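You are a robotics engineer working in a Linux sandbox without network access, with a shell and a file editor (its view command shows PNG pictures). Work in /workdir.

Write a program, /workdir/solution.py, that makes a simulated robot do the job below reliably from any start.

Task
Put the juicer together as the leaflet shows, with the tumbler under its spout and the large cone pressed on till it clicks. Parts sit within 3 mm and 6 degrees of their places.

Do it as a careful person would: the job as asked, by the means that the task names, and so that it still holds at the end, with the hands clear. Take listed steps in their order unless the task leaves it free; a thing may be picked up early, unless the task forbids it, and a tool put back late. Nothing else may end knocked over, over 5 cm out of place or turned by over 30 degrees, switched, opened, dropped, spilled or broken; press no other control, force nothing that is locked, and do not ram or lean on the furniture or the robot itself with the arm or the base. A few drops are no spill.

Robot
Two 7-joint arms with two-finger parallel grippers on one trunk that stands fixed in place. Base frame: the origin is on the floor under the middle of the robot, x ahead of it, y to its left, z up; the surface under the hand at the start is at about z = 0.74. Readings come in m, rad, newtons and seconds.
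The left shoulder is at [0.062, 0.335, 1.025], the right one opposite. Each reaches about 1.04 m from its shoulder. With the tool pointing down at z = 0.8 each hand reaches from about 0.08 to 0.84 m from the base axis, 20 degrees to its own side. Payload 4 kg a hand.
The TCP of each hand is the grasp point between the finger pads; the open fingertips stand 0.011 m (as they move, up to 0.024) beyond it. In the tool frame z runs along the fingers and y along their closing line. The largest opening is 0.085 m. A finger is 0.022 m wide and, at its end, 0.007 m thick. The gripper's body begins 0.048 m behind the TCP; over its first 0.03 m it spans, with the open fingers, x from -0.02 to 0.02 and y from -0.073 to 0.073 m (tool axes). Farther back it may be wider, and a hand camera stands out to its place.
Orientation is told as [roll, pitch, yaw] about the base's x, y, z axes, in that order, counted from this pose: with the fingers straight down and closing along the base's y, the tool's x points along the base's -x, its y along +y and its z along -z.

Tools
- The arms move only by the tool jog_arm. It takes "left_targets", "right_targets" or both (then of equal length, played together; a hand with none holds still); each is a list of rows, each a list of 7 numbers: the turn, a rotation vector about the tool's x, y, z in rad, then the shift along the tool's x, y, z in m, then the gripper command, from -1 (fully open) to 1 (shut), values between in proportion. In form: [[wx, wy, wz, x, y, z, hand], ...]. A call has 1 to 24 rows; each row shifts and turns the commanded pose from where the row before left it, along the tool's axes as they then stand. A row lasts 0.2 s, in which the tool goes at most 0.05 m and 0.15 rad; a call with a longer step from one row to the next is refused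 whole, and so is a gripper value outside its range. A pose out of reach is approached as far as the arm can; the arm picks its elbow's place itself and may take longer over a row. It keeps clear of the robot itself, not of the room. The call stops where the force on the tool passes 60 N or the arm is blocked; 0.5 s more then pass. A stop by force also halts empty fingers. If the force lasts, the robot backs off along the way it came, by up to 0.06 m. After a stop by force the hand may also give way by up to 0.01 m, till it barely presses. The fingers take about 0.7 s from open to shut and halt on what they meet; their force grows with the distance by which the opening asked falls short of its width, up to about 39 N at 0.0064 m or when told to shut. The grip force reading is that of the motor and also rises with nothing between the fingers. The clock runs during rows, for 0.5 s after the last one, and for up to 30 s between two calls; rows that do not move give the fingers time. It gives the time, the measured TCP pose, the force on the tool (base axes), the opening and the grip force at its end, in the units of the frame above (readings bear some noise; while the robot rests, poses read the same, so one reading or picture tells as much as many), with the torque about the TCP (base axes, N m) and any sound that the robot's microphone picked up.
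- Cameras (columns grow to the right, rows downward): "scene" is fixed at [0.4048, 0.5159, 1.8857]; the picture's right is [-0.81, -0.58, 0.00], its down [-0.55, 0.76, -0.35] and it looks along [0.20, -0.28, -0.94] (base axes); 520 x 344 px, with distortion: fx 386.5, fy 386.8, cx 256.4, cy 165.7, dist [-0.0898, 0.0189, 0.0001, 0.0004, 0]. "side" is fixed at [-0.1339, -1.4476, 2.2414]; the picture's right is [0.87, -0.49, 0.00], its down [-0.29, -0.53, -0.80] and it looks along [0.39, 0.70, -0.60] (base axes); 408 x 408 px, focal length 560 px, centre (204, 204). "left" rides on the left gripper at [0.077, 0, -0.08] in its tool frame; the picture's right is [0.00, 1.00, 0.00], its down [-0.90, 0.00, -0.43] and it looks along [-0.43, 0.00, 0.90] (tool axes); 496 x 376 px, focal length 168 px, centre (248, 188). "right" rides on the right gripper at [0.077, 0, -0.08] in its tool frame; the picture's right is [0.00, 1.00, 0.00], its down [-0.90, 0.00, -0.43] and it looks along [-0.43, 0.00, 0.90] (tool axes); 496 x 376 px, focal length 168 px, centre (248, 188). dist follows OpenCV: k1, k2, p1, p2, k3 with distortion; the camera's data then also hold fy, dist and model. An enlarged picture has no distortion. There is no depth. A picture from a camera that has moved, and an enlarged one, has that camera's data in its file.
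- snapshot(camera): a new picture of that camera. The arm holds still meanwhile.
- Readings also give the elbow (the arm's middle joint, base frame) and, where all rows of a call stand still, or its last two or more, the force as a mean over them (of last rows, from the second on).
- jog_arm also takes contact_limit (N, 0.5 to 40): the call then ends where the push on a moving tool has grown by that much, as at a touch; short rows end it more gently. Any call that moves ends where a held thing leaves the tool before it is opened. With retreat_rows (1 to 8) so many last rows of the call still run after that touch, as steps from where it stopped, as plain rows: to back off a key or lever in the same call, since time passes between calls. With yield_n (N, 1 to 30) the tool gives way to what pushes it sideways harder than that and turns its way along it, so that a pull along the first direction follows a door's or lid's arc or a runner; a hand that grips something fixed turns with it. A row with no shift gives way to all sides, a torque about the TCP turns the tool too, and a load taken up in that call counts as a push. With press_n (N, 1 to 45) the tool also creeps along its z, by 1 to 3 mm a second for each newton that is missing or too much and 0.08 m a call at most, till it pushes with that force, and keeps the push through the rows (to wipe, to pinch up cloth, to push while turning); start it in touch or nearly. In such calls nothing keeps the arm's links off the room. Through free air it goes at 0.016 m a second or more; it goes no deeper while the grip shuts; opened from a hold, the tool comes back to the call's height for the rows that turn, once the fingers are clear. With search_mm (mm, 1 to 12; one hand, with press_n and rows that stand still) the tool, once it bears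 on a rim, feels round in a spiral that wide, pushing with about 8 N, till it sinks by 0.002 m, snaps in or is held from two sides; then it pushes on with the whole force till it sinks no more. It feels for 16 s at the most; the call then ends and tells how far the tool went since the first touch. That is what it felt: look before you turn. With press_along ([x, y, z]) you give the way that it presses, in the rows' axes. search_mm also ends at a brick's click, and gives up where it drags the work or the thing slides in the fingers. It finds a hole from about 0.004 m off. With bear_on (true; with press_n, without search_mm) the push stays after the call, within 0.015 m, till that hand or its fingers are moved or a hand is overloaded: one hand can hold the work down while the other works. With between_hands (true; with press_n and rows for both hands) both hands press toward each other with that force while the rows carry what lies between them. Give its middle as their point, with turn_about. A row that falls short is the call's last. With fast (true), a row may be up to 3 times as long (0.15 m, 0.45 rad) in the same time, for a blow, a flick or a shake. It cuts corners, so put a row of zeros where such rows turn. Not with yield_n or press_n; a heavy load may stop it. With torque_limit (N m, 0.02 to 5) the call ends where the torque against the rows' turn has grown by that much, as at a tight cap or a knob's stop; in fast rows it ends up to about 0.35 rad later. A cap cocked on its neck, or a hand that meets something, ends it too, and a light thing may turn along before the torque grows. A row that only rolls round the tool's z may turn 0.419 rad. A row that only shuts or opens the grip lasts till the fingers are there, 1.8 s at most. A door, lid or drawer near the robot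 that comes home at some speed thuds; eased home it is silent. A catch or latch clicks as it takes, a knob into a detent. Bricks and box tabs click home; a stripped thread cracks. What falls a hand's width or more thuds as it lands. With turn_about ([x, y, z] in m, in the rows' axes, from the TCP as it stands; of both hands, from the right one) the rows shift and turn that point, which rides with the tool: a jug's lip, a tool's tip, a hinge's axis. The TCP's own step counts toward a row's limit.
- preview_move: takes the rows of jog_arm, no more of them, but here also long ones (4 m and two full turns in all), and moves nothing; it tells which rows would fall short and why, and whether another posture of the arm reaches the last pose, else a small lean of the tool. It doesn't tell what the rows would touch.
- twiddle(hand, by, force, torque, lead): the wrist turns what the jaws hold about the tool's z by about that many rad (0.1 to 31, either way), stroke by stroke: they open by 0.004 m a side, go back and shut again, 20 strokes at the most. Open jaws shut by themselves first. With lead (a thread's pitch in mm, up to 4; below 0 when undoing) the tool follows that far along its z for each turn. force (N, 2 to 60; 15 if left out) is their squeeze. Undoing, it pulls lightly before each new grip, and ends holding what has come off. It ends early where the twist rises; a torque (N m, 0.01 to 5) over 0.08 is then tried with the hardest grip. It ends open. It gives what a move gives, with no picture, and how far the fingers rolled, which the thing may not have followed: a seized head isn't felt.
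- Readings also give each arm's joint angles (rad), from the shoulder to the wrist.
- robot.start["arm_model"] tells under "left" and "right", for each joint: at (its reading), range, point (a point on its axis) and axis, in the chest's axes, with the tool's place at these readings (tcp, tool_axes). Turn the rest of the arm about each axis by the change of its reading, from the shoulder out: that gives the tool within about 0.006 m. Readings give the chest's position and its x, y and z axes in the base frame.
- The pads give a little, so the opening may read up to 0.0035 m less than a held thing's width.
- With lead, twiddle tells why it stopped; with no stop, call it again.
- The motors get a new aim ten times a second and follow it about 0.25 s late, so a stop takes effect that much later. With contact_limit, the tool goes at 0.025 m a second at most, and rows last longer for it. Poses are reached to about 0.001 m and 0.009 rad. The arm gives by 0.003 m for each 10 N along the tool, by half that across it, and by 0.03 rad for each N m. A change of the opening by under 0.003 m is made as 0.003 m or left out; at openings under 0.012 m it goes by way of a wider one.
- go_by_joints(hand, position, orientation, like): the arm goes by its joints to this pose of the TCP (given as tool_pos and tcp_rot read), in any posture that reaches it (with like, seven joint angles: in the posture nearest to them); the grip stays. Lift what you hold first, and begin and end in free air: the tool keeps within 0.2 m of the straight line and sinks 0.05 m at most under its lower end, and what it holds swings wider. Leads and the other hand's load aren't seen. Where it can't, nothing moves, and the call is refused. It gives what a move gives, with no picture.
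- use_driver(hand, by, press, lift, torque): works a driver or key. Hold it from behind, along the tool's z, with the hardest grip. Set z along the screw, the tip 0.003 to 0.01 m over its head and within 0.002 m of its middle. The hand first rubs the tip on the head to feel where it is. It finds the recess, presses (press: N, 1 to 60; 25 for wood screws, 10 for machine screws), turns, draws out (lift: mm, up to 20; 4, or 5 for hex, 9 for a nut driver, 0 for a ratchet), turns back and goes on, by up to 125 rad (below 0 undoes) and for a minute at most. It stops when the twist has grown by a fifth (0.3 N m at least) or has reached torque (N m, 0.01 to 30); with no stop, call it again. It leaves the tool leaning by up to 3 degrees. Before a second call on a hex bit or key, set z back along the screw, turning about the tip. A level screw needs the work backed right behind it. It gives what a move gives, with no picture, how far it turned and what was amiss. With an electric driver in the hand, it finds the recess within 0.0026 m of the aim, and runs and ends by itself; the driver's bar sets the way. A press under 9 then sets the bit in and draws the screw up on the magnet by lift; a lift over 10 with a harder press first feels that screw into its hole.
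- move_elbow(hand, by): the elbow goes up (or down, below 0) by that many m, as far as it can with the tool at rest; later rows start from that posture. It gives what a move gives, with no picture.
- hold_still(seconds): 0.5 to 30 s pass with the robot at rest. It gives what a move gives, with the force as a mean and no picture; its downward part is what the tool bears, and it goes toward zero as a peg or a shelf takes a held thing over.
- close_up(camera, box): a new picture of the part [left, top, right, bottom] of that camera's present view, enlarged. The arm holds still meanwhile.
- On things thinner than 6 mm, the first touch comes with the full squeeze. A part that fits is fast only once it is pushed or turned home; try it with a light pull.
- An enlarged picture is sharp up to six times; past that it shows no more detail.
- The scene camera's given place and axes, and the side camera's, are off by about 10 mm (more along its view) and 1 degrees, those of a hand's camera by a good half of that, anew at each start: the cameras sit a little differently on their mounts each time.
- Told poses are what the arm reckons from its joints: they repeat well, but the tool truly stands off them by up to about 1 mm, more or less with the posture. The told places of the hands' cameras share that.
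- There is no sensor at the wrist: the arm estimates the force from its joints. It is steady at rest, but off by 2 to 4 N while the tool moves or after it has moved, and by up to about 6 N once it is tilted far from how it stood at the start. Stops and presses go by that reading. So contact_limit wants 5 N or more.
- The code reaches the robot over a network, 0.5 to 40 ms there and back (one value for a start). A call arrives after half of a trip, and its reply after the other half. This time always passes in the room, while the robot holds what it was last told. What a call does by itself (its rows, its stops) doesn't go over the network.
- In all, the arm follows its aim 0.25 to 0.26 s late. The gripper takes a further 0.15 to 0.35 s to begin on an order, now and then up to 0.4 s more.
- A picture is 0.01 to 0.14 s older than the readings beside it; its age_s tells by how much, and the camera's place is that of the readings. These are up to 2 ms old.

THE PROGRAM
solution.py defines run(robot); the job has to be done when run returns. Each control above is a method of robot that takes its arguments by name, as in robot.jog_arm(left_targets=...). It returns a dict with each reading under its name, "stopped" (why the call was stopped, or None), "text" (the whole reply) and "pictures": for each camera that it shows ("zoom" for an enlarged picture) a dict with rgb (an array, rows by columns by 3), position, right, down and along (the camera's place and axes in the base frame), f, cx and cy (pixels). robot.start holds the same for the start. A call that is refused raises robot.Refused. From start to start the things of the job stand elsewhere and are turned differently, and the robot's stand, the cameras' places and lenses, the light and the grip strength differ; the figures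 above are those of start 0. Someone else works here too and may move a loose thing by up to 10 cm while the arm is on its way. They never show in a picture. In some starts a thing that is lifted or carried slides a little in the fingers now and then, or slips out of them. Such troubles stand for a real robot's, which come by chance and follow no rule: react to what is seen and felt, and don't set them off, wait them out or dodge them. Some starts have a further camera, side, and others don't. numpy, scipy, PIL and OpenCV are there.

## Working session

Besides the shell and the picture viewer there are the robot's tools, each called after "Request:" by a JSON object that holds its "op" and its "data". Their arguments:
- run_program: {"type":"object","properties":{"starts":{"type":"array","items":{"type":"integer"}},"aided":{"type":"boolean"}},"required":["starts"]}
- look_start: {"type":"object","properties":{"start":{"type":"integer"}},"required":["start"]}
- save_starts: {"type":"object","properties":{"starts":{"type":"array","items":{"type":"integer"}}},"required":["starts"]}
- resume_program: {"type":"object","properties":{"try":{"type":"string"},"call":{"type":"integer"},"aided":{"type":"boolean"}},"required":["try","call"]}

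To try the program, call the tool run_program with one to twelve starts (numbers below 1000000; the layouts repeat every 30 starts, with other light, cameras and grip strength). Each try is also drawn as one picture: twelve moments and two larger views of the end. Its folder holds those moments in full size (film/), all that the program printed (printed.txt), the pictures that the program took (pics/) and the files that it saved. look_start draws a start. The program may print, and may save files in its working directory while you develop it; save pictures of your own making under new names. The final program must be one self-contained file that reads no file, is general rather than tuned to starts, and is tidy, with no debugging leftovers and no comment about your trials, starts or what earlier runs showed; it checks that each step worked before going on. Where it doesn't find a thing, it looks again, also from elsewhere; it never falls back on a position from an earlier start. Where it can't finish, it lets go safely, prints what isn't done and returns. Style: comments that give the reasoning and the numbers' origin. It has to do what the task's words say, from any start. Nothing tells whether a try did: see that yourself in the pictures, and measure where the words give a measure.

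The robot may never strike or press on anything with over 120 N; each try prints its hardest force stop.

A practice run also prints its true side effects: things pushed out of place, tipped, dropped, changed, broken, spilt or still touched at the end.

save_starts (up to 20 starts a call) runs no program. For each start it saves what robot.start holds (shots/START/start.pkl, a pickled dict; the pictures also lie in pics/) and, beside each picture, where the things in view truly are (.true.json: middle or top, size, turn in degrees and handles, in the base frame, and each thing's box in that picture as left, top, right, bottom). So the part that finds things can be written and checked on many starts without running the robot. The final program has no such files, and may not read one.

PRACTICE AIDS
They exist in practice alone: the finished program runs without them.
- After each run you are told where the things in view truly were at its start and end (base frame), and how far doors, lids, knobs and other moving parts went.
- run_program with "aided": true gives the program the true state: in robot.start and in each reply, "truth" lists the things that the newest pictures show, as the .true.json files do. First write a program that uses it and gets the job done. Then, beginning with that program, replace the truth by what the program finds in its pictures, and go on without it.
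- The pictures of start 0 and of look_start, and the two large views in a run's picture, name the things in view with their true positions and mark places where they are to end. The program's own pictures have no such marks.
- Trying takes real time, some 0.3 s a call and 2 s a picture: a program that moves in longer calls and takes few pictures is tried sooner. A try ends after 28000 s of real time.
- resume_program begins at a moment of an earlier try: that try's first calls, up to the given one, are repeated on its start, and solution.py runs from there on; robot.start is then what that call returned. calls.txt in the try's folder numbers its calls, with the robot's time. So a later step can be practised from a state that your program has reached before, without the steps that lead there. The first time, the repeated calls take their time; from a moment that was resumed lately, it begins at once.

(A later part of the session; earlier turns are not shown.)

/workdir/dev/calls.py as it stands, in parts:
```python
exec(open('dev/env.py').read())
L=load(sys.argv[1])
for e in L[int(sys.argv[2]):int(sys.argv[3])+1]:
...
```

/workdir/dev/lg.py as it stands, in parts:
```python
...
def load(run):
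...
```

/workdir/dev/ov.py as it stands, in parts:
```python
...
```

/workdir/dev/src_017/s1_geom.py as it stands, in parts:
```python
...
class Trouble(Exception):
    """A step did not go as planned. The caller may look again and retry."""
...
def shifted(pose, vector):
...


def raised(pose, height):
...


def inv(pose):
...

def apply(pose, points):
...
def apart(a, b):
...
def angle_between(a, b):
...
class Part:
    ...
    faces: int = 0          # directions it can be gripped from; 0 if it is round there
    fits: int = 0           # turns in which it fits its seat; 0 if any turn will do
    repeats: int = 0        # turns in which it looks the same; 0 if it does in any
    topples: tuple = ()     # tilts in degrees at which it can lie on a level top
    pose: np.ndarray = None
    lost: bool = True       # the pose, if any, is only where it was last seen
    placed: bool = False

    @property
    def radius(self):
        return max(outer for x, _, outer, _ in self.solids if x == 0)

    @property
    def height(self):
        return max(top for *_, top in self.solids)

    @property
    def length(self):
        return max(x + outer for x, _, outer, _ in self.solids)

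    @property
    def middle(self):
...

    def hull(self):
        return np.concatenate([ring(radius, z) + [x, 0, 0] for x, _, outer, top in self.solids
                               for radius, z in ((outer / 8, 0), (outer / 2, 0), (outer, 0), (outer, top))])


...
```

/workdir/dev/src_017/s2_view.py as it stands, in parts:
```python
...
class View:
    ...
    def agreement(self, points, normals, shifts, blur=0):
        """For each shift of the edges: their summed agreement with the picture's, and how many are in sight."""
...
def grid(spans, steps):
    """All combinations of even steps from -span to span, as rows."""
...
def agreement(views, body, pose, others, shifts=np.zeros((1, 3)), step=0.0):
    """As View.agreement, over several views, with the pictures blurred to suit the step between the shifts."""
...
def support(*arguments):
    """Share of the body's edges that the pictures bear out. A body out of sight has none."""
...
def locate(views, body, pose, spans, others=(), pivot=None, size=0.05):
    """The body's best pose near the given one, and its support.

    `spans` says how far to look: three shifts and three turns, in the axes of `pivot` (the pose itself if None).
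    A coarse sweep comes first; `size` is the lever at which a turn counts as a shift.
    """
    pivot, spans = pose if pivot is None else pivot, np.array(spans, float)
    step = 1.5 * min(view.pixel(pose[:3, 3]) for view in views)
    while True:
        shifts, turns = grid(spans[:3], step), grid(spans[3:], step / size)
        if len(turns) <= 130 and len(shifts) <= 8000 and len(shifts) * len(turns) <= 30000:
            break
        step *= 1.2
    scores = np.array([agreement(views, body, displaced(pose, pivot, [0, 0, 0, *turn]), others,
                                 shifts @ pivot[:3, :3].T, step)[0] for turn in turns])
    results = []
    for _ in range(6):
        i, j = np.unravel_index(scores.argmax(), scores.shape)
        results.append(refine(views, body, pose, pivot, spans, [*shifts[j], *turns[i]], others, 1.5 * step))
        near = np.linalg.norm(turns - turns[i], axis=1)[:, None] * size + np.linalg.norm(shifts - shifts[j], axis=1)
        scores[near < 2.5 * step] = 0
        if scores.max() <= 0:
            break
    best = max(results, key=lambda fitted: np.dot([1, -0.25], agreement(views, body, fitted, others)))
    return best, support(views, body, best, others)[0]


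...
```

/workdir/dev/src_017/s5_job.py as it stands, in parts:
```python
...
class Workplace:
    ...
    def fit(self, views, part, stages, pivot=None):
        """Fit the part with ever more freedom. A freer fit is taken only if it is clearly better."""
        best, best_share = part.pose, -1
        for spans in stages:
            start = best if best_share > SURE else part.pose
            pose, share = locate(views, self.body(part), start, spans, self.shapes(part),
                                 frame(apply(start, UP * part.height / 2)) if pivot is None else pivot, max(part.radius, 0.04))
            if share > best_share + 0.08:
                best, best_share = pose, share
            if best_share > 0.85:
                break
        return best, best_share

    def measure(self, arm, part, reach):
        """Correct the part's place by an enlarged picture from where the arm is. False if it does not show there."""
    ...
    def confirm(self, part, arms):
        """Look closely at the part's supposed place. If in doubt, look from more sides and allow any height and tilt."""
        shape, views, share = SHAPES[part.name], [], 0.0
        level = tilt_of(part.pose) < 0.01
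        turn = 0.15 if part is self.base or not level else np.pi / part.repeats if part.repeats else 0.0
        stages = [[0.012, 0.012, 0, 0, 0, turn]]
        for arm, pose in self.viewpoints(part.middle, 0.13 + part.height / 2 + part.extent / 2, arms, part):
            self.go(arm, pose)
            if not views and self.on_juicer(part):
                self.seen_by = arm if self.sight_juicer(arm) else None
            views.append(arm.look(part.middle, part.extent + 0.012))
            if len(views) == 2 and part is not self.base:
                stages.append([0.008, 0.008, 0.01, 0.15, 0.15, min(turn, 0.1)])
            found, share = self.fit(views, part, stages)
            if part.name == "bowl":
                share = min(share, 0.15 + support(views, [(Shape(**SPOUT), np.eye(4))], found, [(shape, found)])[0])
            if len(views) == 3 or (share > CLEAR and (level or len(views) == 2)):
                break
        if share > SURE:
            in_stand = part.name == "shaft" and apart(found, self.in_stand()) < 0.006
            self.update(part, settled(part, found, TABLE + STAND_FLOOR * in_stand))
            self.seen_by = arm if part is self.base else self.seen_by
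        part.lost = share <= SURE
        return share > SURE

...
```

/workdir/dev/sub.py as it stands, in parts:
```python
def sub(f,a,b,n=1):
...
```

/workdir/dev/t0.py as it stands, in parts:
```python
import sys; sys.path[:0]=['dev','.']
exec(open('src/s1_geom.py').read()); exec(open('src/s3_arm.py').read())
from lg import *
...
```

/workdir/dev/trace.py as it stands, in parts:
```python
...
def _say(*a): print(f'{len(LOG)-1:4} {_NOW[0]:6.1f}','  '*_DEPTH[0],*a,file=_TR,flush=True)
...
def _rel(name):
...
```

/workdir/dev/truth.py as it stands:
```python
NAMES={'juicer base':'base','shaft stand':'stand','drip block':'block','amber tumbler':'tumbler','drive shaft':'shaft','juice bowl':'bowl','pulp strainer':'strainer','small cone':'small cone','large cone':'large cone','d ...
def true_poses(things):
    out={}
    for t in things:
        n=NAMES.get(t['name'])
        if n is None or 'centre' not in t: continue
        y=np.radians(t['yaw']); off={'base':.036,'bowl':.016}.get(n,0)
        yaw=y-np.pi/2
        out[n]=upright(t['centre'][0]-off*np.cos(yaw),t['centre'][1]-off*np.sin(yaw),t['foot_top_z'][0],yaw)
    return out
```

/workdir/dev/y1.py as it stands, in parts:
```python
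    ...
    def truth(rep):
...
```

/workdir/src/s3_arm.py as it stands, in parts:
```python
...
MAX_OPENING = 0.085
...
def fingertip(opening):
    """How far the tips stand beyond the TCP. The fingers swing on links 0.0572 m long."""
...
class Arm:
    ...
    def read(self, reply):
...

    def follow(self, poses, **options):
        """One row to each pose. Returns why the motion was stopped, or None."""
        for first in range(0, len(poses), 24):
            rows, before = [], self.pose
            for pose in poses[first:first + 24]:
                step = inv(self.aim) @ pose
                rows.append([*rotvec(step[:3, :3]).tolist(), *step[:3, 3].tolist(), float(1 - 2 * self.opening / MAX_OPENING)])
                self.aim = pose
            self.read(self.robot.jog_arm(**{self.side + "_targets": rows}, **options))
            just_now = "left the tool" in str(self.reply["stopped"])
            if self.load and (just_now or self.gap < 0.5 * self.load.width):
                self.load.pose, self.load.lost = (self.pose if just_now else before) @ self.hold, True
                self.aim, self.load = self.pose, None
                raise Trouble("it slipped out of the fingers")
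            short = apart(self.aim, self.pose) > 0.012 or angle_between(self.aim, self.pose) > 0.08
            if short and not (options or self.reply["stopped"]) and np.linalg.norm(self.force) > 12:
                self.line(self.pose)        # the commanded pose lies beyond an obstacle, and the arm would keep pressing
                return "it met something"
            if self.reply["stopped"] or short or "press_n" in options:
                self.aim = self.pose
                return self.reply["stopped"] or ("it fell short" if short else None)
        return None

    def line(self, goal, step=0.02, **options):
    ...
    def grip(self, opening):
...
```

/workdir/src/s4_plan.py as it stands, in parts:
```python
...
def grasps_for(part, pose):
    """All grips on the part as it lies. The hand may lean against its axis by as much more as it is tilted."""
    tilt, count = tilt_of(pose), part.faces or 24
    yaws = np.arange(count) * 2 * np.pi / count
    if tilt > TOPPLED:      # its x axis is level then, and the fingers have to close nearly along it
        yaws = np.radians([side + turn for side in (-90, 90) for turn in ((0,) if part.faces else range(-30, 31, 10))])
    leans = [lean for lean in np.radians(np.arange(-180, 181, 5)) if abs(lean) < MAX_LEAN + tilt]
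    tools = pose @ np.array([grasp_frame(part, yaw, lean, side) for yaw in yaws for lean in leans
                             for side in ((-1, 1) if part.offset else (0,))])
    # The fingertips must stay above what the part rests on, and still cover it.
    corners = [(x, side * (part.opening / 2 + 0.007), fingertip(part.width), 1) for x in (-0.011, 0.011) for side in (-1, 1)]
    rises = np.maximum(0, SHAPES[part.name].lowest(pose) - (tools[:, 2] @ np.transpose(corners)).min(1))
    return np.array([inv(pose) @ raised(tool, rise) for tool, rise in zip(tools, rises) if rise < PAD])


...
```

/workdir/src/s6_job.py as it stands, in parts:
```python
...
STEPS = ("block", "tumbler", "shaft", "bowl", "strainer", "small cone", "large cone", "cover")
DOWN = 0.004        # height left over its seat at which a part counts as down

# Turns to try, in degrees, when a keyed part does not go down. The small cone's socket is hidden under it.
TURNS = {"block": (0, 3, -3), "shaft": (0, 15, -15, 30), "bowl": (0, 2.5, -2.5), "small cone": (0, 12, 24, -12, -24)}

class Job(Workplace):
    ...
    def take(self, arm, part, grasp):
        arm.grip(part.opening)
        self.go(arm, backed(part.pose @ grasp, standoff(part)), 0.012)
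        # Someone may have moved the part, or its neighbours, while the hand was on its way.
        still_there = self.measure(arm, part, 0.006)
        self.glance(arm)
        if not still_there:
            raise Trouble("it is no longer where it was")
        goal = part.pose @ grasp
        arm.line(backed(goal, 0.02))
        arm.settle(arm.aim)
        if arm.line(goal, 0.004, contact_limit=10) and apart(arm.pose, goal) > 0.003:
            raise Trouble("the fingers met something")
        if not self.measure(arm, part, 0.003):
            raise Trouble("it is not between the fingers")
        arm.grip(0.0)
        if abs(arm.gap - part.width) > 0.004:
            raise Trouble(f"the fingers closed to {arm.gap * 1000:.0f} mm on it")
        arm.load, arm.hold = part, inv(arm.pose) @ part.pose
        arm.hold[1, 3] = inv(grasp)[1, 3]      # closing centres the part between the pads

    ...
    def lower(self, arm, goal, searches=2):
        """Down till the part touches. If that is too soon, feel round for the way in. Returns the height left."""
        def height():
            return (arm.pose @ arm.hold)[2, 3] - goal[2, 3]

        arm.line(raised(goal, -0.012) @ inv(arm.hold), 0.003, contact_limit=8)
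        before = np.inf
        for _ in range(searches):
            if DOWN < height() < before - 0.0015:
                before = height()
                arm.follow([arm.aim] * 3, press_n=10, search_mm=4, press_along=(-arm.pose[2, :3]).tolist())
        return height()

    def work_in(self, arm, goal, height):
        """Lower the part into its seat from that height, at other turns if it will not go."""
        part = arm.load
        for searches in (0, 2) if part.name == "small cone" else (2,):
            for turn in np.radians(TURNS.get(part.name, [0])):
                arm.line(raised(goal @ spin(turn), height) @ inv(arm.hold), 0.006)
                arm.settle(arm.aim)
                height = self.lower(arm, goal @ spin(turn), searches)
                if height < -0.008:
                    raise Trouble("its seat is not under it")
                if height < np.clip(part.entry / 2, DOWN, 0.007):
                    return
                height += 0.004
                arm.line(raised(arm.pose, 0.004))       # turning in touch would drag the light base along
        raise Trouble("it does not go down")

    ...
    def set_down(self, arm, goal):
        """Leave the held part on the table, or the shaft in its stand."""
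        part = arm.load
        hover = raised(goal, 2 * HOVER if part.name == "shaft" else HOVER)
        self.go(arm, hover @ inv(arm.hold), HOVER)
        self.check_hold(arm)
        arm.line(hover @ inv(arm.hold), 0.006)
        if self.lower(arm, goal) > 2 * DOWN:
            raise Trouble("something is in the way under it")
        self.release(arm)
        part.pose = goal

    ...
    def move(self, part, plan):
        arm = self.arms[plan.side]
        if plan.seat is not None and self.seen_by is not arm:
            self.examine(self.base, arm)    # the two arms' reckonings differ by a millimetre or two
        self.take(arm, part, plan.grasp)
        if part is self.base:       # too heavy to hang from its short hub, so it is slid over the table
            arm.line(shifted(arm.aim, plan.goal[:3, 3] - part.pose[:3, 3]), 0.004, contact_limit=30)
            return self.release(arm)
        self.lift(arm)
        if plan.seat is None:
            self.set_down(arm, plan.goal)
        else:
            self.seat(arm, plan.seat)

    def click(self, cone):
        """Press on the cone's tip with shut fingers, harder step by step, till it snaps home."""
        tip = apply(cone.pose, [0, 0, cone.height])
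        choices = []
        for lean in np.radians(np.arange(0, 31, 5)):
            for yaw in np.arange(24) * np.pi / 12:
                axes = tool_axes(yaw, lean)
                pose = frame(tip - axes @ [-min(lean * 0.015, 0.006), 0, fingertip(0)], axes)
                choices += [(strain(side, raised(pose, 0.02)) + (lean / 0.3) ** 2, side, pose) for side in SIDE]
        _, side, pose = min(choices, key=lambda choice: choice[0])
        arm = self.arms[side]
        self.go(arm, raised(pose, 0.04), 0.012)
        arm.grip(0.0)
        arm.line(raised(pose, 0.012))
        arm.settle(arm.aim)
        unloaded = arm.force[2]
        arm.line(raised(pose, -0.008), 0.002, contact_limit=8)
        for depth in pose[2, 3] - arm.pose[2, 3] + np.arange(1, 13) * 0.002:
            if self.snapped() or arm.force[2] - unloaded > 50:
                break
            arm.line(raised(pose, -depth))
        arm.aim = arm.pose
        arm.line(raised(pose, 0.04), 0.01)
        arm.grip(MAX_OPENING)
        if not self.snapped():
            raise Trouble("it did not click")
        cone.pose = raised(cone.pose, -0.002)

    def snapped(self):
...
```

View /workdir/v/a.png

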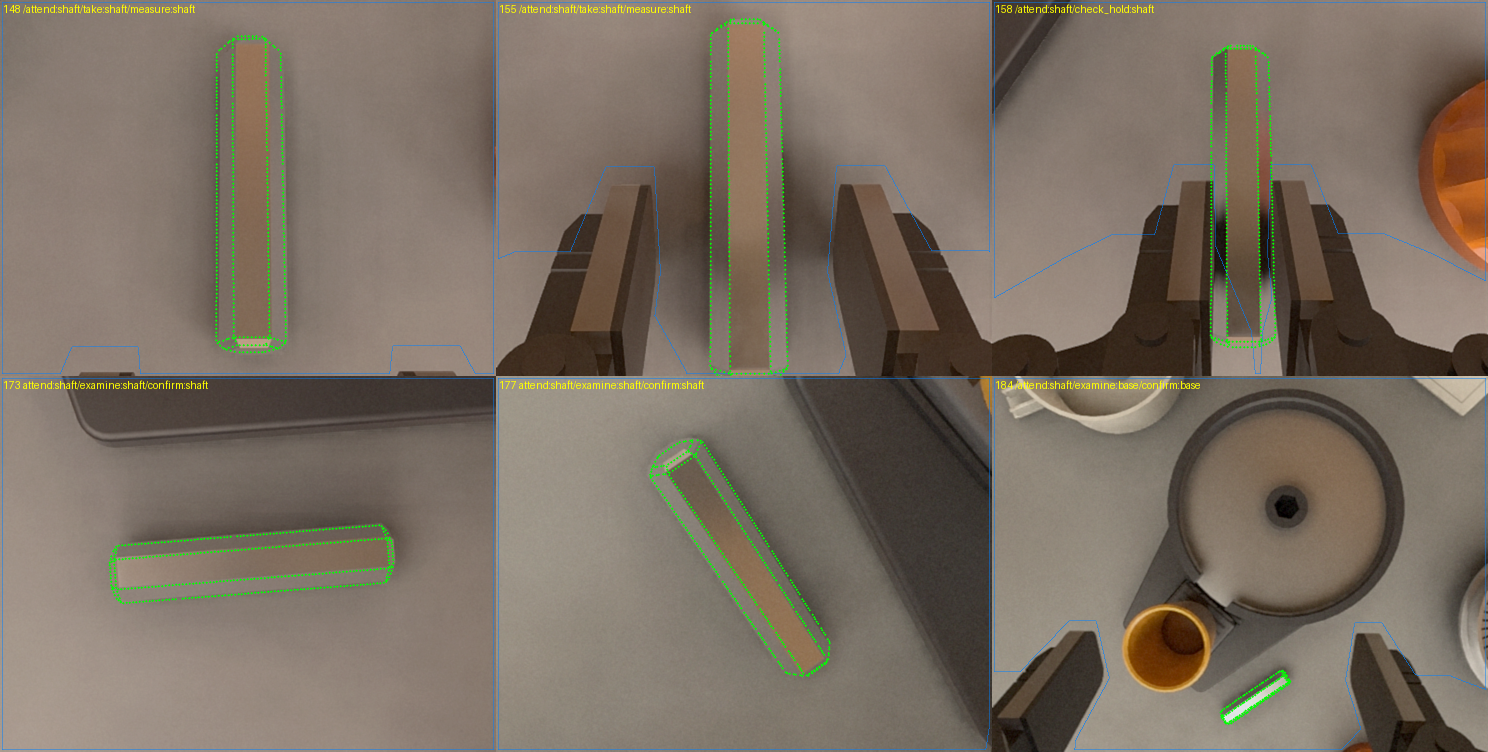

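```bash
cd /workdir && for r in 0 12; do awk '/attend ======== bowl/,/attend ======== str/' runs/018_start$r/trace.txt | sed 's/   */ /g' | cut -c1-140 | grep -v "examine\|measure"; done; python dev/calls.py 018_start0 160 168 | cut -c1-260
```

```text
 137 223.9 attend ======== bowl
 141 234.1 fit confirm1 bowl 0.87 tilt 0.0/0 err [-0.9 1.2 0.0] yaw 0.2 moved [-0.6 -0.1 0.0]
 141 234.1 misfit 44.16 
 143 239.0 fit confirm1 base 0.81 tilt 0.0/0 err [-0.6 0.5 0.0] yaw 0.3 moved [-0.4 0.9 0.0]
 143 239.0 take left lean 15/15
 154 250.0 take gap 32.8
 156 250.9 fit check_hold1 bowl 0.76 tilt 0.1/0 err [-0.4 1.4 -0.4] yaw 0.2 moved [0.1 0.1 0.0]
 156 250.9 seat 
 158 256.2 fit check_hold1 bowl 0.74 tilt 3.4/4 err [-1.2 -1.0 0.2] yaw 6.3 moved [ 0.0 -0.2 -1.8]
 160 257.7 fit check_hold1 bowl 0.73 tilt 0.0/0 err [-1.1 -0.5 -0.5] yaw 6.1 moved [ 0.0 -0.1 0.0]
 161 257.7 work_in TRUE rel [ 1.4 -0.6 186.0] yaw -6 tilt 0
 167 284.6 lower 4.9 F [-10.3 7.8 9.3] searched
 167 284.6 work_in [ 2.4 -1.4 4.9]
 175 294.1 fit sight_juicer1 base 0.59 tilt 0.0/0 err [-0.6 0.2 0.0] yaw 0.5 moved [ 0.1 -0.1 0.0]
 176 294.1 fit confirm1 bowl 0.51 tilt 0.0/5 err [ 1.0 1.4 -7.0] yaw 1.1 moved [ 3.6 -1.0 0.0]
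 179 302.7 fit confirm2 bowl 0.82 tilt 5.6/5 err [-0.6 0.6 -0.2] yaw 0.1 moved [0.5 0.0 5.4]
 179 302.7 misfit 2.24 TRUE rel [ -2.7 0.3 104.0] yaw -13 tilt 5
 179 302.7 take left lean 0/3
 191 321.4 take gap 32.0
 193 324.7 fit check_hold1 bowl 0.74 tilt 5.7/5 err [-0.5 0.8 0.2] yaw 0.0 moved [-0.1 0.1 0.0]
 193 324.7 seat 
 195 326.9 fit check_hold1 bowl 0.70 tilt 0.0/1 err [-0.2 0.7 -0.5] yaw -0.3 moved [-0.0 0.0 0.0]
 196 326.9 fit sight_juicer1 base 0.66 tilt 0.0/0 err [-0.7 -0.2 0.0] yaw 0.5 moved [-0.1 -0.5 0.0]
 196 326.9 work_in TRUE rel [ 0.2 0.7 185.0] yaw 0 tilt 0
 199 335.9 lower -0.2 F [0.0 0.4 1.7] 
 199 335.9 work_in [ 0.2 -0.7 -0.2]
 206 344.2 fit sight_juicer1 base 0.68 tilt 0.0/0 err [-0.5 0.3 0.0] yaw 0.5 moved [0.3 0.6 0.0]
 207 344.2 fit confirm1 bowl 0.84 tilt 0.0/0 err [0.1 0.7 0.0] yaw -0.2 moved [ 0.2 -0.5 0.0]
 207 344.2 misfit 0.17 TRUE rel [ -0.5 1.2 105.0] yaw 1 tilt 0
 207 344.2 attend ======== strainer
 166 263.2 attend ======== bowl
 168 269.2 fit confirm1 bowl 0.85 tilt 0.0/0 err [-0.7 0.2 0.0] yaw 0.5 moved [-0.5 0.9 0.0]
 168 269.2 misfit 40.41 
 172 279.2 fit confirm1 base 0.80 tilt 0.0/0 err [-0.4 0.5 0.0] yaw -0.2 moved [-0.2 0.3 0.0]
 172 279.2 take left lean 10/10
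 184 291.7 take gap 32.8
 186 292.6 fit check_hold1 bowl 0.71 tilt 0.0/0 err [-0.3 -0.1 -0.5] yaw 0.5 moved [-0.3 0.0 0.0]
 186 292.6 seat 
 188 297.8 fit check_hold1 bowl 0.75 tilt 1.9/2 err [ 0.0 1.7 -1.1] yaw -6.4 moved [ 0.3 0.0 -1.5]
 190 299.3 fit check_hold1 bowl 0.75 tilt 0.5/1 err [ 0.6 1.7 -0.5] yaw -6.2 moved [ 0.0 -0.0 0.0]
 191 299.3 work_in TRUE rel [ 0.1 1.0 185.0] yaw 6 tilt 1
 196 325.5 lower 4.5 F [-14.2 9.2 10.0] searched
 196 325.5 work_in [ 1.1 -0.4 4.5]
 204 335.0 fit sight_juicer1 base 0.60 tilt 0.0/0 err [-0.4 0.5 0.0] yaw -0.2 moved [-0.0 -0.1 0.0]
 205 335.0 fit confirm1 bowl 0.51 tilt 0.0/5 err [-0.0 1.3 -7.0] yaw 1.2 moved [3.1 1.6 0.0]
 207 338.3 fit confirm2 bowl 0.81 tilt 5.2/5 err [-0.4 -0.0 -0.9] yaw 0.1 moved [ 0.4 -0.1 4.8]
 207 338.3 misfit 1.22 TRUE rel [ -2.3 -1.2 103.0] yaw 7 tilt 5
 207 338.3 take left lean 0/0
 219 357.2 take gap 31.5
 221 360.5 fit check_hold1 bowl 0.62 tilt 5.1/5 err [-0.1 -1.6 -0.6] yaw 4.1 moved [-0.0 -0.1 0.0]
 221 360.5 seat 
 223 362.4 fit check_hold1 bowl 0.64 tilt 0.1/0 err [-0.4 -0.8 -0.5] yaw 3.9 moved [-0.0 0.0 0.0]
 224 362.4 fit sight_juicer1 base 0.73 tilt 0.0/0 err [ 0.5 -0.1 0.0] yaw -0.2 moved [ 0.9 -0.5 0.0]
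 224 362.4 work_in TRUE rel [ 0.1 0.6 188.0] yaw -4 tilt 0
 230 377.6 STOP stopped in row 3 (left hand): it sank and bears again, or is held from two sides; the commanded pose is now th
 231 394.7 lower 1.7 F [-1.8 -8.0 5.8] searched
 231 394.7 work_in [-1.0 0.3 1.7]
 240 407.9 fit sight_juicer1 base 0.65 tilt 0.0/0 err [-0.0 0.7 0.0] yaw -0.3 moved [-0.5 0.7 0.0]
 241 407.9 fit confirm1 bowl 0.79 tilt 0.0/0 err [-0.3 -0.1 0.0] yaw 0.0 moved [-0.8 1.3 0.0]
 241 407.9 misfit 0.12 TRUE rel [ 0.4 -1.2 105.0] yaw -1 tilt 0
 241 407.9 attend ======== strainer
160 close_up /attend:bowl/seat:bowl/check_hold:bowl
161 close_up /attend:bowl/seat:bowl/sight_juicer:bowl
162 259.3 jog l 1 sum [-0.1 -0.1 -0.0] [-0.0  0.0  0.0] pos [538.0 229.5 963.3] rot [  0.1  11.5 136.9] F [ 0.3  0.9 -1.4] gap 0.0328 {}   
163 260.0 jog l 1 sum [0.7 0.8 0.8] [ 0.2  0.0 -0.1] pos [537.9 227.9 963.0] rot [  0.0  11.5 136.9] F [ 0.4  1.1 -1.1] gap 0.0328 {}   
164 260.7 jog l 1 sum [-0.3 -0.4  0.3] [ 0.0  0.0 -0.1] pos [537.9 228.0 962.6] rot [  0.1  11.5 136.9] F [ 0.4  0.9 -1.1] gap 0.0328 {}   
165 266.0 jog l 24 sum [-14.3   0.0  70.6] [-0.0 -0.0  0.0] pos [538.3 228.5 892.0] rot [  0.0  11.4 136.8] F [ 2.2 -0.7  1.7] gap 0.0328 {'contact_limit': 8}   
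166 267.5 jog l 7 sum [-4.2  0.0 20.6] [ 0.0  0.0 -0.0] pos [538.9 227.5 887.1] rot [ -0.2  11.8 136.8] F [ 2.5 -0.1  1.4] gap 0.0328 {'contact_limit': 8} stopped in row 5 (left hand): the force on the tool changed by as much  
167 284.6 jog l 3 sum [0.0 0.0 0.0] [0.0 0.0 0.0] pos [541.3 226.9 886.6] rot [  0.9  10.5 138.4] F [-10.3   7.8   9.3] gap 0.0324 {'press_n': 10, 'search_mm': 4}   
168 286.5 jog l 1 sum [0.0 0.0 0.0] [0.0 0.0 0.0] pos [541.9 226.6 886.8] rot [  0.9  10.4 138.4] F [ 0.6  1.7 -2.2] gap 0.0404 {}   
```

```bash
cd /workdir && awk '/attend ======== block/,/attend ======== tum/' runs/018_start4/trace.txt | sed 's/   */ /g' | cut -c1-140 | grep -v "examine"; grep "pick_out block" runs/018_*/trace.txt | sed 's/   */ /g' | cut -c10-140; python dev/ov.py 018_start4 33,36,43 block
```

```text
 31 78.4 attend ======== block
 33 84.8 fit confirm1 block 0.79 tilt 0.0/0 err [6.3 1.7 0.0] yaw 0.4 moved [4.2 0.3 0.0]
 33 84.8 misfit 37.39 
 33 84.8 take right lean -10/-10
 36 92.0 fit measure1 block 0.82 tilt 0.0/0 err [6.4 1.5 0.0] yaw 0.4 moved [ 0.0 -0.2 0.0]
 43 97.0 fit measure1 block 0.74 tilt 0.0/0 err [6.0 1.2 0.0] yaw 0.4 moved [-0.4 -0.3 0.0]
 44 99.1 take gap 54.1
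 46 100.0 fit check_hold1 block 0.71 tilt 0.1/0 err [ 6.5 1.8 -0.3] yaw -0.6 moved [0.4 0.1 0.0]
 46 100.0 seat 
 49 107.9 fit check_hold1 block 0.89 tilt 0.3/1 err [-1.1 0.3 0.5] yaw -0.6 moved [ 6.2 -0.4 0.5]
 51 109.3 fit check_hold1 block 0.88 tilt 0.3/1 err [-0.2 0.7 1.2] yaw -0.6 moved [0.0 0.3 0.0]
 52 109.3 work_in TRUE rel [109.1 -0.2 33.0] yaw -180 tilt 1
 57 115.0 lower 0.7 F [-0.5 -0.4 1.4] 
 57 115.0 work_in [ 0.3 -0.3 0.7]
 65 127.1 fit sight_juicer1 base 0.77 tilt 0.0/0 err [ 0.1 -0.5 0.0] yaw -0.5 moved [ 0.7 -0.4 0.0]
 66 127.1 fit confirm1 block 0.91 tilt 0.0/0 err [ 0.2 -0.3 0.0] yaw -0.5 moved [ 0.8 -0.4 0.0]
 66 127.1 misfit 0.11 TRUE rel [110.1 -0.1 14.0] yaw -180 tilt 0
 66 127.1 attend ======== tumbler
start0/trace.txt: 29 44.5 pick_out block True 0.59 z0 tilt 0.0/0 err [0.1 1.1 0.0] yaw 0.1
start10/trace.txt: 29 44.7 pick_out block True 0.52 z0 tilt 0.0/0 err [2.0 0.9 0.0] yaw 1.1
start11/trace.txt: 29 44.0 pick_out block True 0.48 z0 tilt 0.0/0 err [0.9 1.1 0.0] yaw -0.1
start12/trace.txt: 30 45.2 pick_out block True 0.48 z0 tilt 0.0/0 err [-0.1 -0.9 0.0] yaw -89.8
start13/trace.txt: 29 44.7 pick_out block True 0.51 z0 tilt 0.0/0 err [ 2.9 -1.0 0.0] yaw -89.6
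start14/trace.txt: 29 43.2 pick_out block True 0.57 z0 tilt 0.0/0 err [0.7 0.7 0.0] yaw 89.3
start15/trace.txt: 29 43.6 pick_out block True 0.41 z0 tilt 0.0/0 err [0.1 1.0 0.0] yaw -89.6
start16/trace.txt: 29 44.0 pick_out block True 0.53 z0 tilt 0.0/0 err [1.7 0.7 0.0] yaw -89.7
start17/trace.txt: 29 44.3 pick_out block True 0.62 z0 tilt 0.0/0 err [ 1.7 -1.7 0.0] yaw -90.0
start4/trace.txt: 29 44.0 pick_out block True 0.34 z0 tilt 0.0/0 err [2.1 1.4 0.0] yaw -89.6
start8/trace.txt: 29 44.5 pick_out block True 0.42 z0 tilt 0.0/0 err [ 1.1 -1.3 0.0] yaw -89.6
start9/trace.txt: 29 44.0 pick_out block True 0.50 z0 tilt 0.0/0 err [ 1.9 -0.3 0.0] yaw -89.5
```

View /workdir/v/a.png

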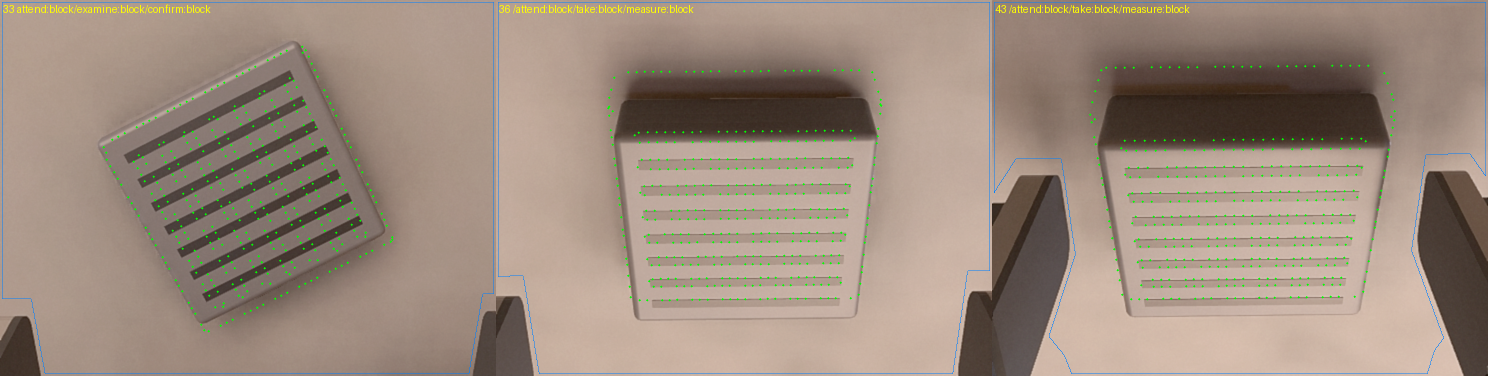

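```bash
cd /workdir && python dev/calls.py 017_start7 41 47 | cut -c1-260; python - <<'E'
exec(open('dev/env.py').read())
L=load('017_start7')
for e in L[41:47]: print(e['n'],e.get('left_moment'))
E
```

```text
41 96.2 jog l 5 sum [ 0.0  0.0 20.0] [ 0.0  0.0 -0.0] pos [667.6  14.8 872.3] rot [  0.0  10.5 151.0] F [ 2.1  0.0 -0.1] gap 0.0443 {'contact_limit': 10}   
42 close_up /attend:base/take:base/measure:base
43 98.3 jog l 1 sum [0.0 0.0 0.0] [0.0 0.0 0.0] pos [667.7  15.2 872.4] rot [ -0.1  10.4 151.0] F [ 3.4  1.7 -0.4] gap 0.0239 {}   
44 100.6 jog l 9 sum [-17.1  29.8  -3.0] [ 0.0  0.0 -0.0] pos [644.1   5.2 871.0] rot [ -0.7  10.5 151.5] F [6.8 8.6 0.1] gap 0.0239 {'contact_limit': 30}   
45 102.2 jog l 1 sum [0.0 0.0 0.0] [0.0 0.0 0.0] pos [644.0   5.2 870.8] rot [ -0.7  10.5 151.4] F [-0.1  0.3  0.1] gap 0.0295 {}   
46 103.4 jog l 3 sum [  2.1   0.0 -11.8] [ 0.0  0.0 -0.0] pos [638.7  -2.1 883.9] rot [ -0.3  10.3 151.1] F [-0.7 -1.5  0.3] gap 0.0295 {}   
47 104.7 jog l 4 sum [  0.0   0.0 -48.0] [0.0 0.0 0.0] pos [631.1   1.3 931.0] rot [ -0.2  10.3 151.0] F [0.2 1.3 0.2] gap 0.0295 {}   
41 [-0.05, 0.31, -0.02]
42 None
43 [-0.05, 0.24, 0.16]
44 [0.03, 0.06, 0.22]
45 [-0.08, 0.08, -0.04]
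46 [0.17, -0.08, 0.04]
```

```bash
cd /workdir && awk '/attend ======== tumbler/,/attend ======== shaft/' runs/018_start0/trace.txt | sed 's/   */ /g' | cut -c1-140 | grep -v "examine" | head -14; python dev/ov.py 018_start0 78,80,82 tumbler; python - <<'E'
import re,glob,collections,numpy as np
S=collections.defaultdict(list)
for f in glob.glob('runs/018_*/trace.txt'):
    for l in open(f):
        m=re.search(r'fit (\w+) (.*?) (-?[\d.]+) tilt ([\d.]+)/?(\d+)? err \[(.*?)\]',l)
        if m:
            e=np.array([float(x) for x in m[6].split()])
            if abs(e).max()<8: S[m[2],m[1]].append((float(m[3]),np.hypot(*e[:2]),abs(e[2])))
for k in sorted(S):
    a=np.array(S[k]); print(k,len(a),'share min/10%/med',np.percentile(a[:,0],[0,10,50]).round(2),'xy',np.percentile(a[:,1],[50,100]).round(1),'z',a[:,2].max())
E
```

```text
 65 124.7 attend ======== tumbler
 68 132.8 fit confirm1 tumbler 0.91 tilt 0.0/0 err [0.3 1.0 0.0] moved [0.2 1.6 0.0]
 68 132.8 misfit 87.79 
 68 132.8 take left lean 0/0
 71 136.1 fit measure1 tumbler 0.83 tilt 0.0/0 err [0.2 1.1 0.0] moved [-0.2 0.1 0.0]
 77 140.6 fit measure1 tumbler 0.81 tilt 0.0/0 err [0.3 1.1 0.0] moved [ 0.2 -0.1 0.0]
 78 142.6 take gap 52.4
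 80 143.5 fit check_hold1 tumbler 0.84 tilt 0.0/0 err [ 0.2 0.7 -0.1] moved [-0.1 0.2 0.0]
 80 143.5 seat 
 82 149.0 fit check_hold1 tumbler 0.41 tilt 0.3/0 err [-0.6 1.3 -5.1] moved [-1.0 0.5 0.0]
 83 149.0 fit sight_juicer1 base 0.71 tilt 0.0/0 err [-0.1 0.3 -0.0] yaw 0.5 moved [0.3 0.4 0.0]
 83 149.0 work_in TRUE rel [110.0 0.8 49.0] yaw -135 tilt 0
 86 154.0 lower -4.6 F [0.1 1.2 1.5] 
 86 154.0 work_in [-0.0 0.2 -4.6]
('base', 'confirm1') 105 share min/10%/med [0.65 0.68 0.74] xy [0.7 1.7] z 0.0
('base', 'confirm2') 30 share min/10%/med [0.59 0.63 0.66] xy [0.9 1.4] z 0.0
('base', 'confirm3') 27 share min/10%/med [0.63 0.66 0.69] xy [1.  1.3] z 0.0
('base', 'sight_juicer1') 150 share min/10%/med [0.59 0.68 0.73] xy [0.7 1.9] z 0.0
('block', 'check_hold1') 27 share min/10%/med [0.62 0.69 0.86] xy [0.6 6.7] z 1.2
('block', 'confirm1') 25 share min/10%/med [0.79 0.84 0.88] xy [0.6 6.5] z 0.0
('block', 'measure1') 26 share min/10%/med [0.66 0.74 0.86] xy [0.7 6.6] z 0.0
('bowl', 'check_hold1') 28 share min/10%/med [0.62 0.65 0.73] xy [0.9 1.8] z 1.1
('bowl', 'confirm1') 24 share min/10%/med [0.51 0.77 0.84] xy [0.7 1.9] z 7.0
('bowl', 'confirm2') 2 share min/10%/med [0.81 0.81 0.82] xy [0.6 0.8] z 0.9
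('bowl', 'measure1') 26 share min/10%/med [0.65 0.71 0.79] xy [0.6 1.7] z 0.9
('cover', 'check_hold1') 12 share min/10%/med [0.62 0.67 0.72] xy [0.7 1.2] z 1.6
('cover', 'confirm1') 12 share min/10%/med [0.59 0.6  0.68] xy [1.2 1.9] z 0.0
('cover', 'confirm2') 10 share min/10%/med [0.64 0.66 0.74] xy [0.9 1.4] z 1.8
('cover', 'confirm3') 3 share min/10%/med [0.7  0.71 0.73] xy [0.7 0.8] z 0.0
('cover', 'measure1') 12 share min/10%/med [0.62 0.73 0.78] xy [0.7 0.9] z 0.0
('large cone', 'check_hold1') 22 share min/10%/med [0.53 0.68 0.76] xy [0.6 1.2] z 0.6
('large cone', 'confirm1') 62 share min/10%/med [0.48 0.54 0.64] xy [0.8 2.2] z 1.8
('large cone', 'confirm2') 51 share min/10%/med [0.37 0.47 0.56] xy [0.7 2. ] z 1.4
('large cone', 'confirm3') 51 share min/10%/med [0.46 0.49 0.58] xy [0.7 1.7] z 1.8
('large cone', 'measure1') 22 share min/10%/med [0.66 0.69 0.76] xy [0.6 1.6] z 0.0
('shaft', 'check_hold1') 24 share min/10%/med [0.46 0.5  0.61] xy [0.7 1.7] z 0.9
('shaft', 'confirm1') 32 share min/10%/med [0.61 0.65 0.72] xy [0.4 1.6] z 0.0
('shaft', 'confirm2') 17 share min/10%/med [0.45 0.5  0.64] xy [0.3 1.8] z 4.0
('shaft', 'confirm3') 16 share min/10%/med [0.46 0.51 0.64] xy [0.3 1.3] z 1.0
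('shaft', 'measure1') 26 share min/10%/med [0.69 0.73 0.78] xy [0.6 1.5] z 0.0
('small cone', 'check_hold1') 22 share min/10%/med [0.59 0.61 0.66] xy [0.6 1.2] z 0.6
('small cone', 'confirm1') 22 share min/10%/med [0.73 0.75 0.79] xy [0.7 2. ] z 0.0
('small cone', 'measure1') 22 share min/10%/med [0.56 0.63 0.73] xy [0.8 1.4] z 0.0
('stand', 'confirm1') 12 share min/10%/med [0.83 0.85 0.89] xy [0.5 1.5] z 0.0
('strainer', 'check_hold1') 22 share min/10%/med [0.68 0.69 0.74] xy [0.5 1.5] z 0.8
('strainer', 'confirm1') 22 share min/10%/med [0.72 0.75 0.82] xy [0.6 2.5] z 0.0
('strainer', 'measure1') 22 share min/10%/med [0.7  0.73 0.76] xy [0.4 1.4] z 0.0
('tumbler', 'check_hold1') 24 share min/10%/med [0.41 0.73 0.8 ] xy [0.5 1.4] z 5.1
('tumbler', 'confirm1') 30 share min/10%/med [0.68 0.73 0.9 ] xy [0.7 1.7] z 0.0
('tumbler', 'confirm2') 3 share min/10%/med [0.51 0.53 0.59] xy [0.7 0.8] z 0.7
('tumbler', 'confirm3') 2 share min/10%/med [0.57 0.57 0.6 ] xy [0.4 0.7] z 0.0
('tumbler', 'measure1') 24 share min/10%/med [0.79 0.8  0.84] xy [0.5 1.1] z 0.0Traceback (most recent call last):
  File "/workdir/dev/ov.py", line 6, in <module>
    v=bview(run,e); B={n:p for n,p in e['belief'].items() if p is not None}
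  File "<string>", line 36, in bview
KeyError: 'mounts'
```

View /workdir/v/a.png

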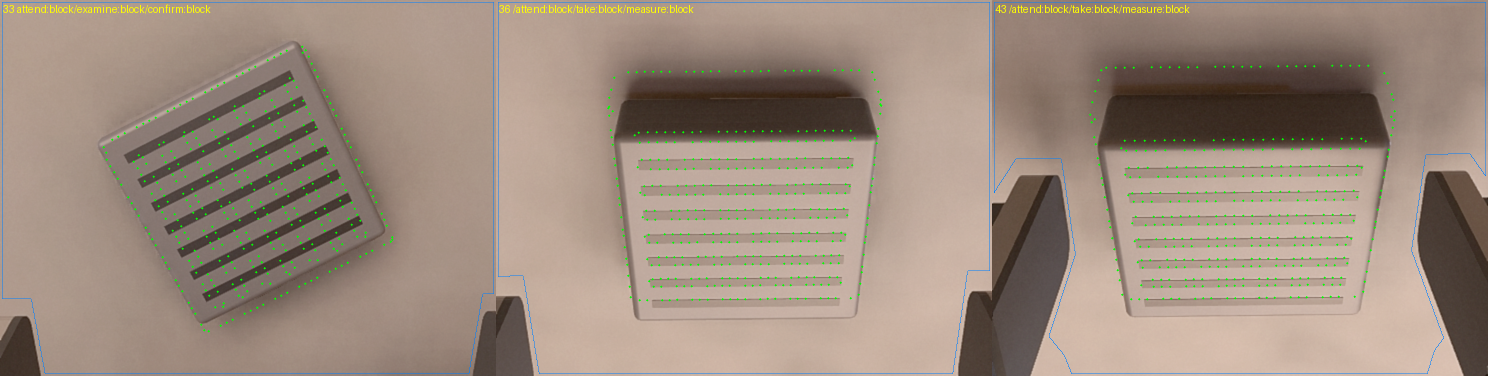

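```bash
cd /workdir && python dev/ov.py 018_start0 80,82 tumbler && cp v/a.png v/b.png && grep "confirm. large" runs/018_start17/trace.txt | sed 's/   */ /g' | cut -c1-120 | head -7; python dev/ov.py 018_start17 $(grep "confirm. large" runs/018_start17/trace.txt | awk 'NR>=5&&NR<=7{printf "%s%s",s,$1;s=","}') "large cone" && python -c "
import cv2,numpy as np
a,b=cv2.imread('v/a.png'),cv2.imread('v/b.png'); b=np.pad(b,((0,0),(0,a.shape[1]-b.shape[1]),(0,0))); cv2.imwrite('v/a.png',np.vstack([b,a]))"
```

```text
 250 404.6 fit confirm1 large cone 0.79 tilt 0.0/0 err [-0.2 0.6 0.0] moved [-0.6 1.5 0.0]
 288 466.7 fit confirm1 large cone 0.60 tilt 0.0/0 err [-0.0 -0.3 0.0] moved [-0.4 0.2 0.0]
 290 470.0 fit confirm2 large cone 0.57 tilt 0.0/0 err [ 0.3 -0.1 0.0] moved [-0.1 0.3 0.0]
 292 474.3 fit confirm3 large cone 0.61 tilt 0.0/0 err [ 0.4 -0.2 0.0] moved [0.0 0.3 0.0]
 329 523.5 fit confirm1 large cone 0.61 tilt 0.0/0 err [0.9 1.4 0.0] moved [0.5 1.5 0.0]
 332 531.8 fit confirm2 large cone 0.37 tilt 0.0/0 err [0.7 0.7 0.0] moved [0.3 0.9 0.0]
 334 535.8 fit confirm3 large cone 0.48 tilt 0.0/0 err [0.3 0.0 0.0] moved [-0.0 0.2 0.0]
```

View /workdir/v/a.png

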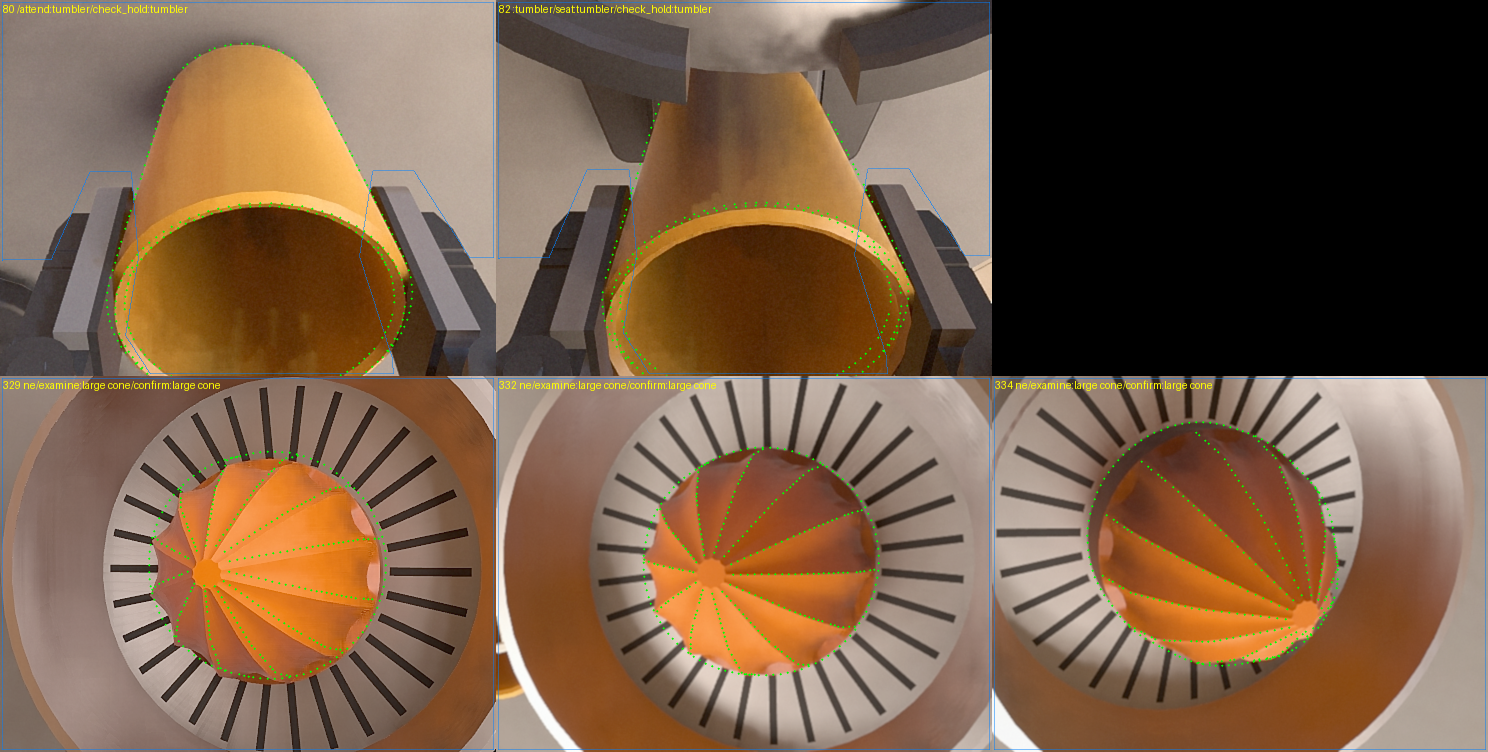

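```bash
cd /workdir && cat > /tmp/e.py <<'E'
exec(open('dev/sub.py').read())
sub('src/s3_arm.py','''    def follow(self, poses, **options):
        """One row to each pose. Returns why the motion was stopped, or None."""''','''    def follow(self, poses, pressing=False, **options):
        """One row to each pose. Returns why the motion was stopped, or None. Unless `pressing`, a lag counts as a stop."""''')
sub('src/s3_arm.py','''            short = apart(self.aim, self.pose) > 0.012 or angle_between(self.aim, self.pose) > 0.08
''','''            short = not pressing and (apart(self.aim, self.pose) > 0.012 or angle_between(self.aim, self.pose) > 0.08)
''')
sub('src/s6_job.py','''        for depth in pose[2, 3] - arm.pose[2, 3] + np.arange(1, 13) * 0.002:
            if self.snapped() or arm.force[2] - unloaded > 50:
                break
            arm.line(raised(pose, -depth))
        arm.aim = arm.pose
        arm.line(raised(pose, 0.04), 0.01)
''','''        # The arm is a spring of about 1 N per mm. It also yields sideways, which is steered against.
        for _ in range(22):
            x, y, sunk = pose[:3, 3] - arm.pose[:3, 3]
            if self.snapped() or arm.force[2] - unloaded > 50 or sunk > 0.009:
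                break
            arm.follow([shifted(arm.aim, [x / 3, y / 3, -0.003])], pressing=True)
        arm.line(raised(pose, 0.04), 0.01)
''')
sub('src/s6_job.py','0.004, contact_limit=30)','0.004, pressing=True, contact_limit=30)')
sub('src/s2_view.py','''    best = max(results, key=lambda fitted: np.dot([1, -0.25], agreement(views, body, fitted, others)))
    return best, support(views, body, best, others)[0]
''','''    # The views disagree among themselves by a millimetre or so, so each is judged where it fits best.
    slack = grid([0.001 * (len(views) > 1)] * 3, 0.0005)
    agreed, in_sight = np.transpose([sum(max(agreement([view], body, fitted, others, slack).T, key=lambda sums: sums[0])
                                         for view in views) for fitted in results])
    best = (agreed - 0.25 * in_sight).argmax()
    return results[best], agreed[best] / (in_sight[best] + 8)
''')
sub('src/s5_job.py','''        stages = [[0.012, 0.012, 0, 0, 0, turn]]
''','''        # With the turn known the shifts are swept more finely, which tells the block's grooves apart.
        stages = [[0.012, 0.012, 0, 0, 0, turn], [0.008, 0.008, 0, 0, 0, 0]]
''')
sub('src/s5_job.py','''            if share > best_share + 0.08:
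                best, best_share = pose, share
            if best_share > 0.85:
                break
''','''            if share > best_share + 0.08 * (spans[2] > 0):
                best, best_share = pose, share
            if best_share > 0.85:
                break
''')
sub('src/s5_job.py','A freer fit is taken only if it is clearly better.','A change of height and tilt is taken only if it is clearly better.')
sub('src/s6_job.py','self.measure(arm, part, 0.006)','self.measure(arm, part, 0.008)')
sub('src/s4_plan.py','''        yaws = np.radians([side + turn for side in (-90, 90) for turn in ((0,) if part.faces else range(-30, 31, 10))])''',
'''        yaws = np.radians([side + turn for side in (-90, 90) for turn in ((0,) if part.faces else range(-40, 41, 10))])''')
sub('src/s4_plan.py','''    # The fingertips must stay above what the part rests on, and still cover it.
    corners = [(x, side * (part.opening / 2 + 0.007), fingertip(part.width), 1) for x in (-0.011, 0.011) for side in (-1, 1)]
''','''    # The fingertips, whose corners are bevelled by 5 mm, must stay above what the part rests on, and still cover it.
    corners = [(i * (0.006 + bevel), j * (part.opening / 2 + 0.007), fingertip(part.width) - bevel, 1)
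               for bevel in (0, 0.005) for i in (-1, 1) for j in (-1, 1)]
''')
sub('src/s6_job.py','''DOWN = 0.004        # height left over its seat at which a part counts as down
''','')
sub('src/s1_geom.py','''    def hull(self):''','''    @property
    def down(self):
        """Height left over its seat at which it counts as down, given that its hold is known to a few mm."""
        return np.clip(self.entry / 2, 0.004, 0.007)

    def hull(self):''')
sub('src/s6_job.py','if DOWN < height() < before','if arm.load.down < height() < before')
sub('src/s6_job.py','if height < np.clip(part.entry / 2, DOWN, 0.007):','if height < part.down:')
sub('src/s6_job.py','> 2 * DOWN:','> 0.008:')
sub('src/s6_job.py','"bowl": (0, 2.5, -2.5)','"bowl": (0, 3, -3, 6, -6)')
sub('src/s6_job.py','if part.name == "small cone" else (2,):','if part.name in ("bowl", "small cone") else (2,):')
E
python /tmp/e.py; cat > dev/sab.py <<'E'


# ---- development saboteur: opens the fingers somewhere in a carry, to exercise the recovery
_SAB={}; _ARMED=[None]
def _sab_setup(robot):
    rng=np.random.default_rng(int(abs(robot.start['pictures']['scene']['position'][0])*1e7)+_SEED)
    for n in rng.choice(_VICTIMS,_COUNT,replace=False): _SAB[str(n)]=rng.uniform(*_RANGE)
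    _say('STOP! sabotage',{k:round(v,2) for k,v in _SAB.items()})
_travel=Arm.travel; _follow=Arm.follow
def _travel2(s,*a,**k):
    _ARMED[0]=_SAB.pop(s.load.name,None) if s.load else None
    return _travel(s,*a,**k)
def _follow2(s,poses,**k):
    f,_ARMED[0]=_ARMED[0],None
    if f is None: return _follow(s,poses,**k)
    n=max(1,int(round(f*len(poses)))); _follow(s,poses[:n]); p=s.load
    p.pose,p.lost,s.load=s.pose@s.hold,True,None
    _say('STOP! dropping',p.name,'at',apply(inv(_JOB[0].base.pose),p.pose[:3,3])*1e3)
    s.grip(min(MAX_OPENING,p.width+.012)); s.robot.hold_still(seconds=1.5); s.robot.snapshot(camera='scene'); _say('STOP! lies',_rel(p.name))
    raise Trouble('it slipped out of the fingers')
Arm.travel=_travel2; Arm.follow=_follow2
_init=Job.__init__
def _init2(s,robot): _init(s,robot); _sab_setup(robot)
Job.__init__=_init2
E
cat > build.sh <<'E'
#!/bin/bash
# build.sh [dev ["victims list" count lo hi seed]]
cd /workdir
cat src/s[1-9]_*.py > solution.py
[ "$1" = dev ] && cat dev/truth.py dev/spy.py dev/hooks.py dev/trace.py >> solution.py
[ -n "$2" ] && echo "_VICTIMS='$2'.split(','); _COUNT=$3; _RANGE=($4,$5); _SEED=${6:-0}" >> solution.py && cat dev/sab.py >> solution.py
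python -m py_compile solution.py && wc -l solution.py
E
cat >> dev/trace.py <<'E'
def print(*a,**k):
    import builtins
    if k or str(a[0]).startswith('Stopped'): builtins.print(*a,**k)
E
./build.sh dev "block,tumbler,shaft,bowl,strainer,small cone,large cone,cover" 3 0.2 1.0 0
```

```text
1602 solution.py
```

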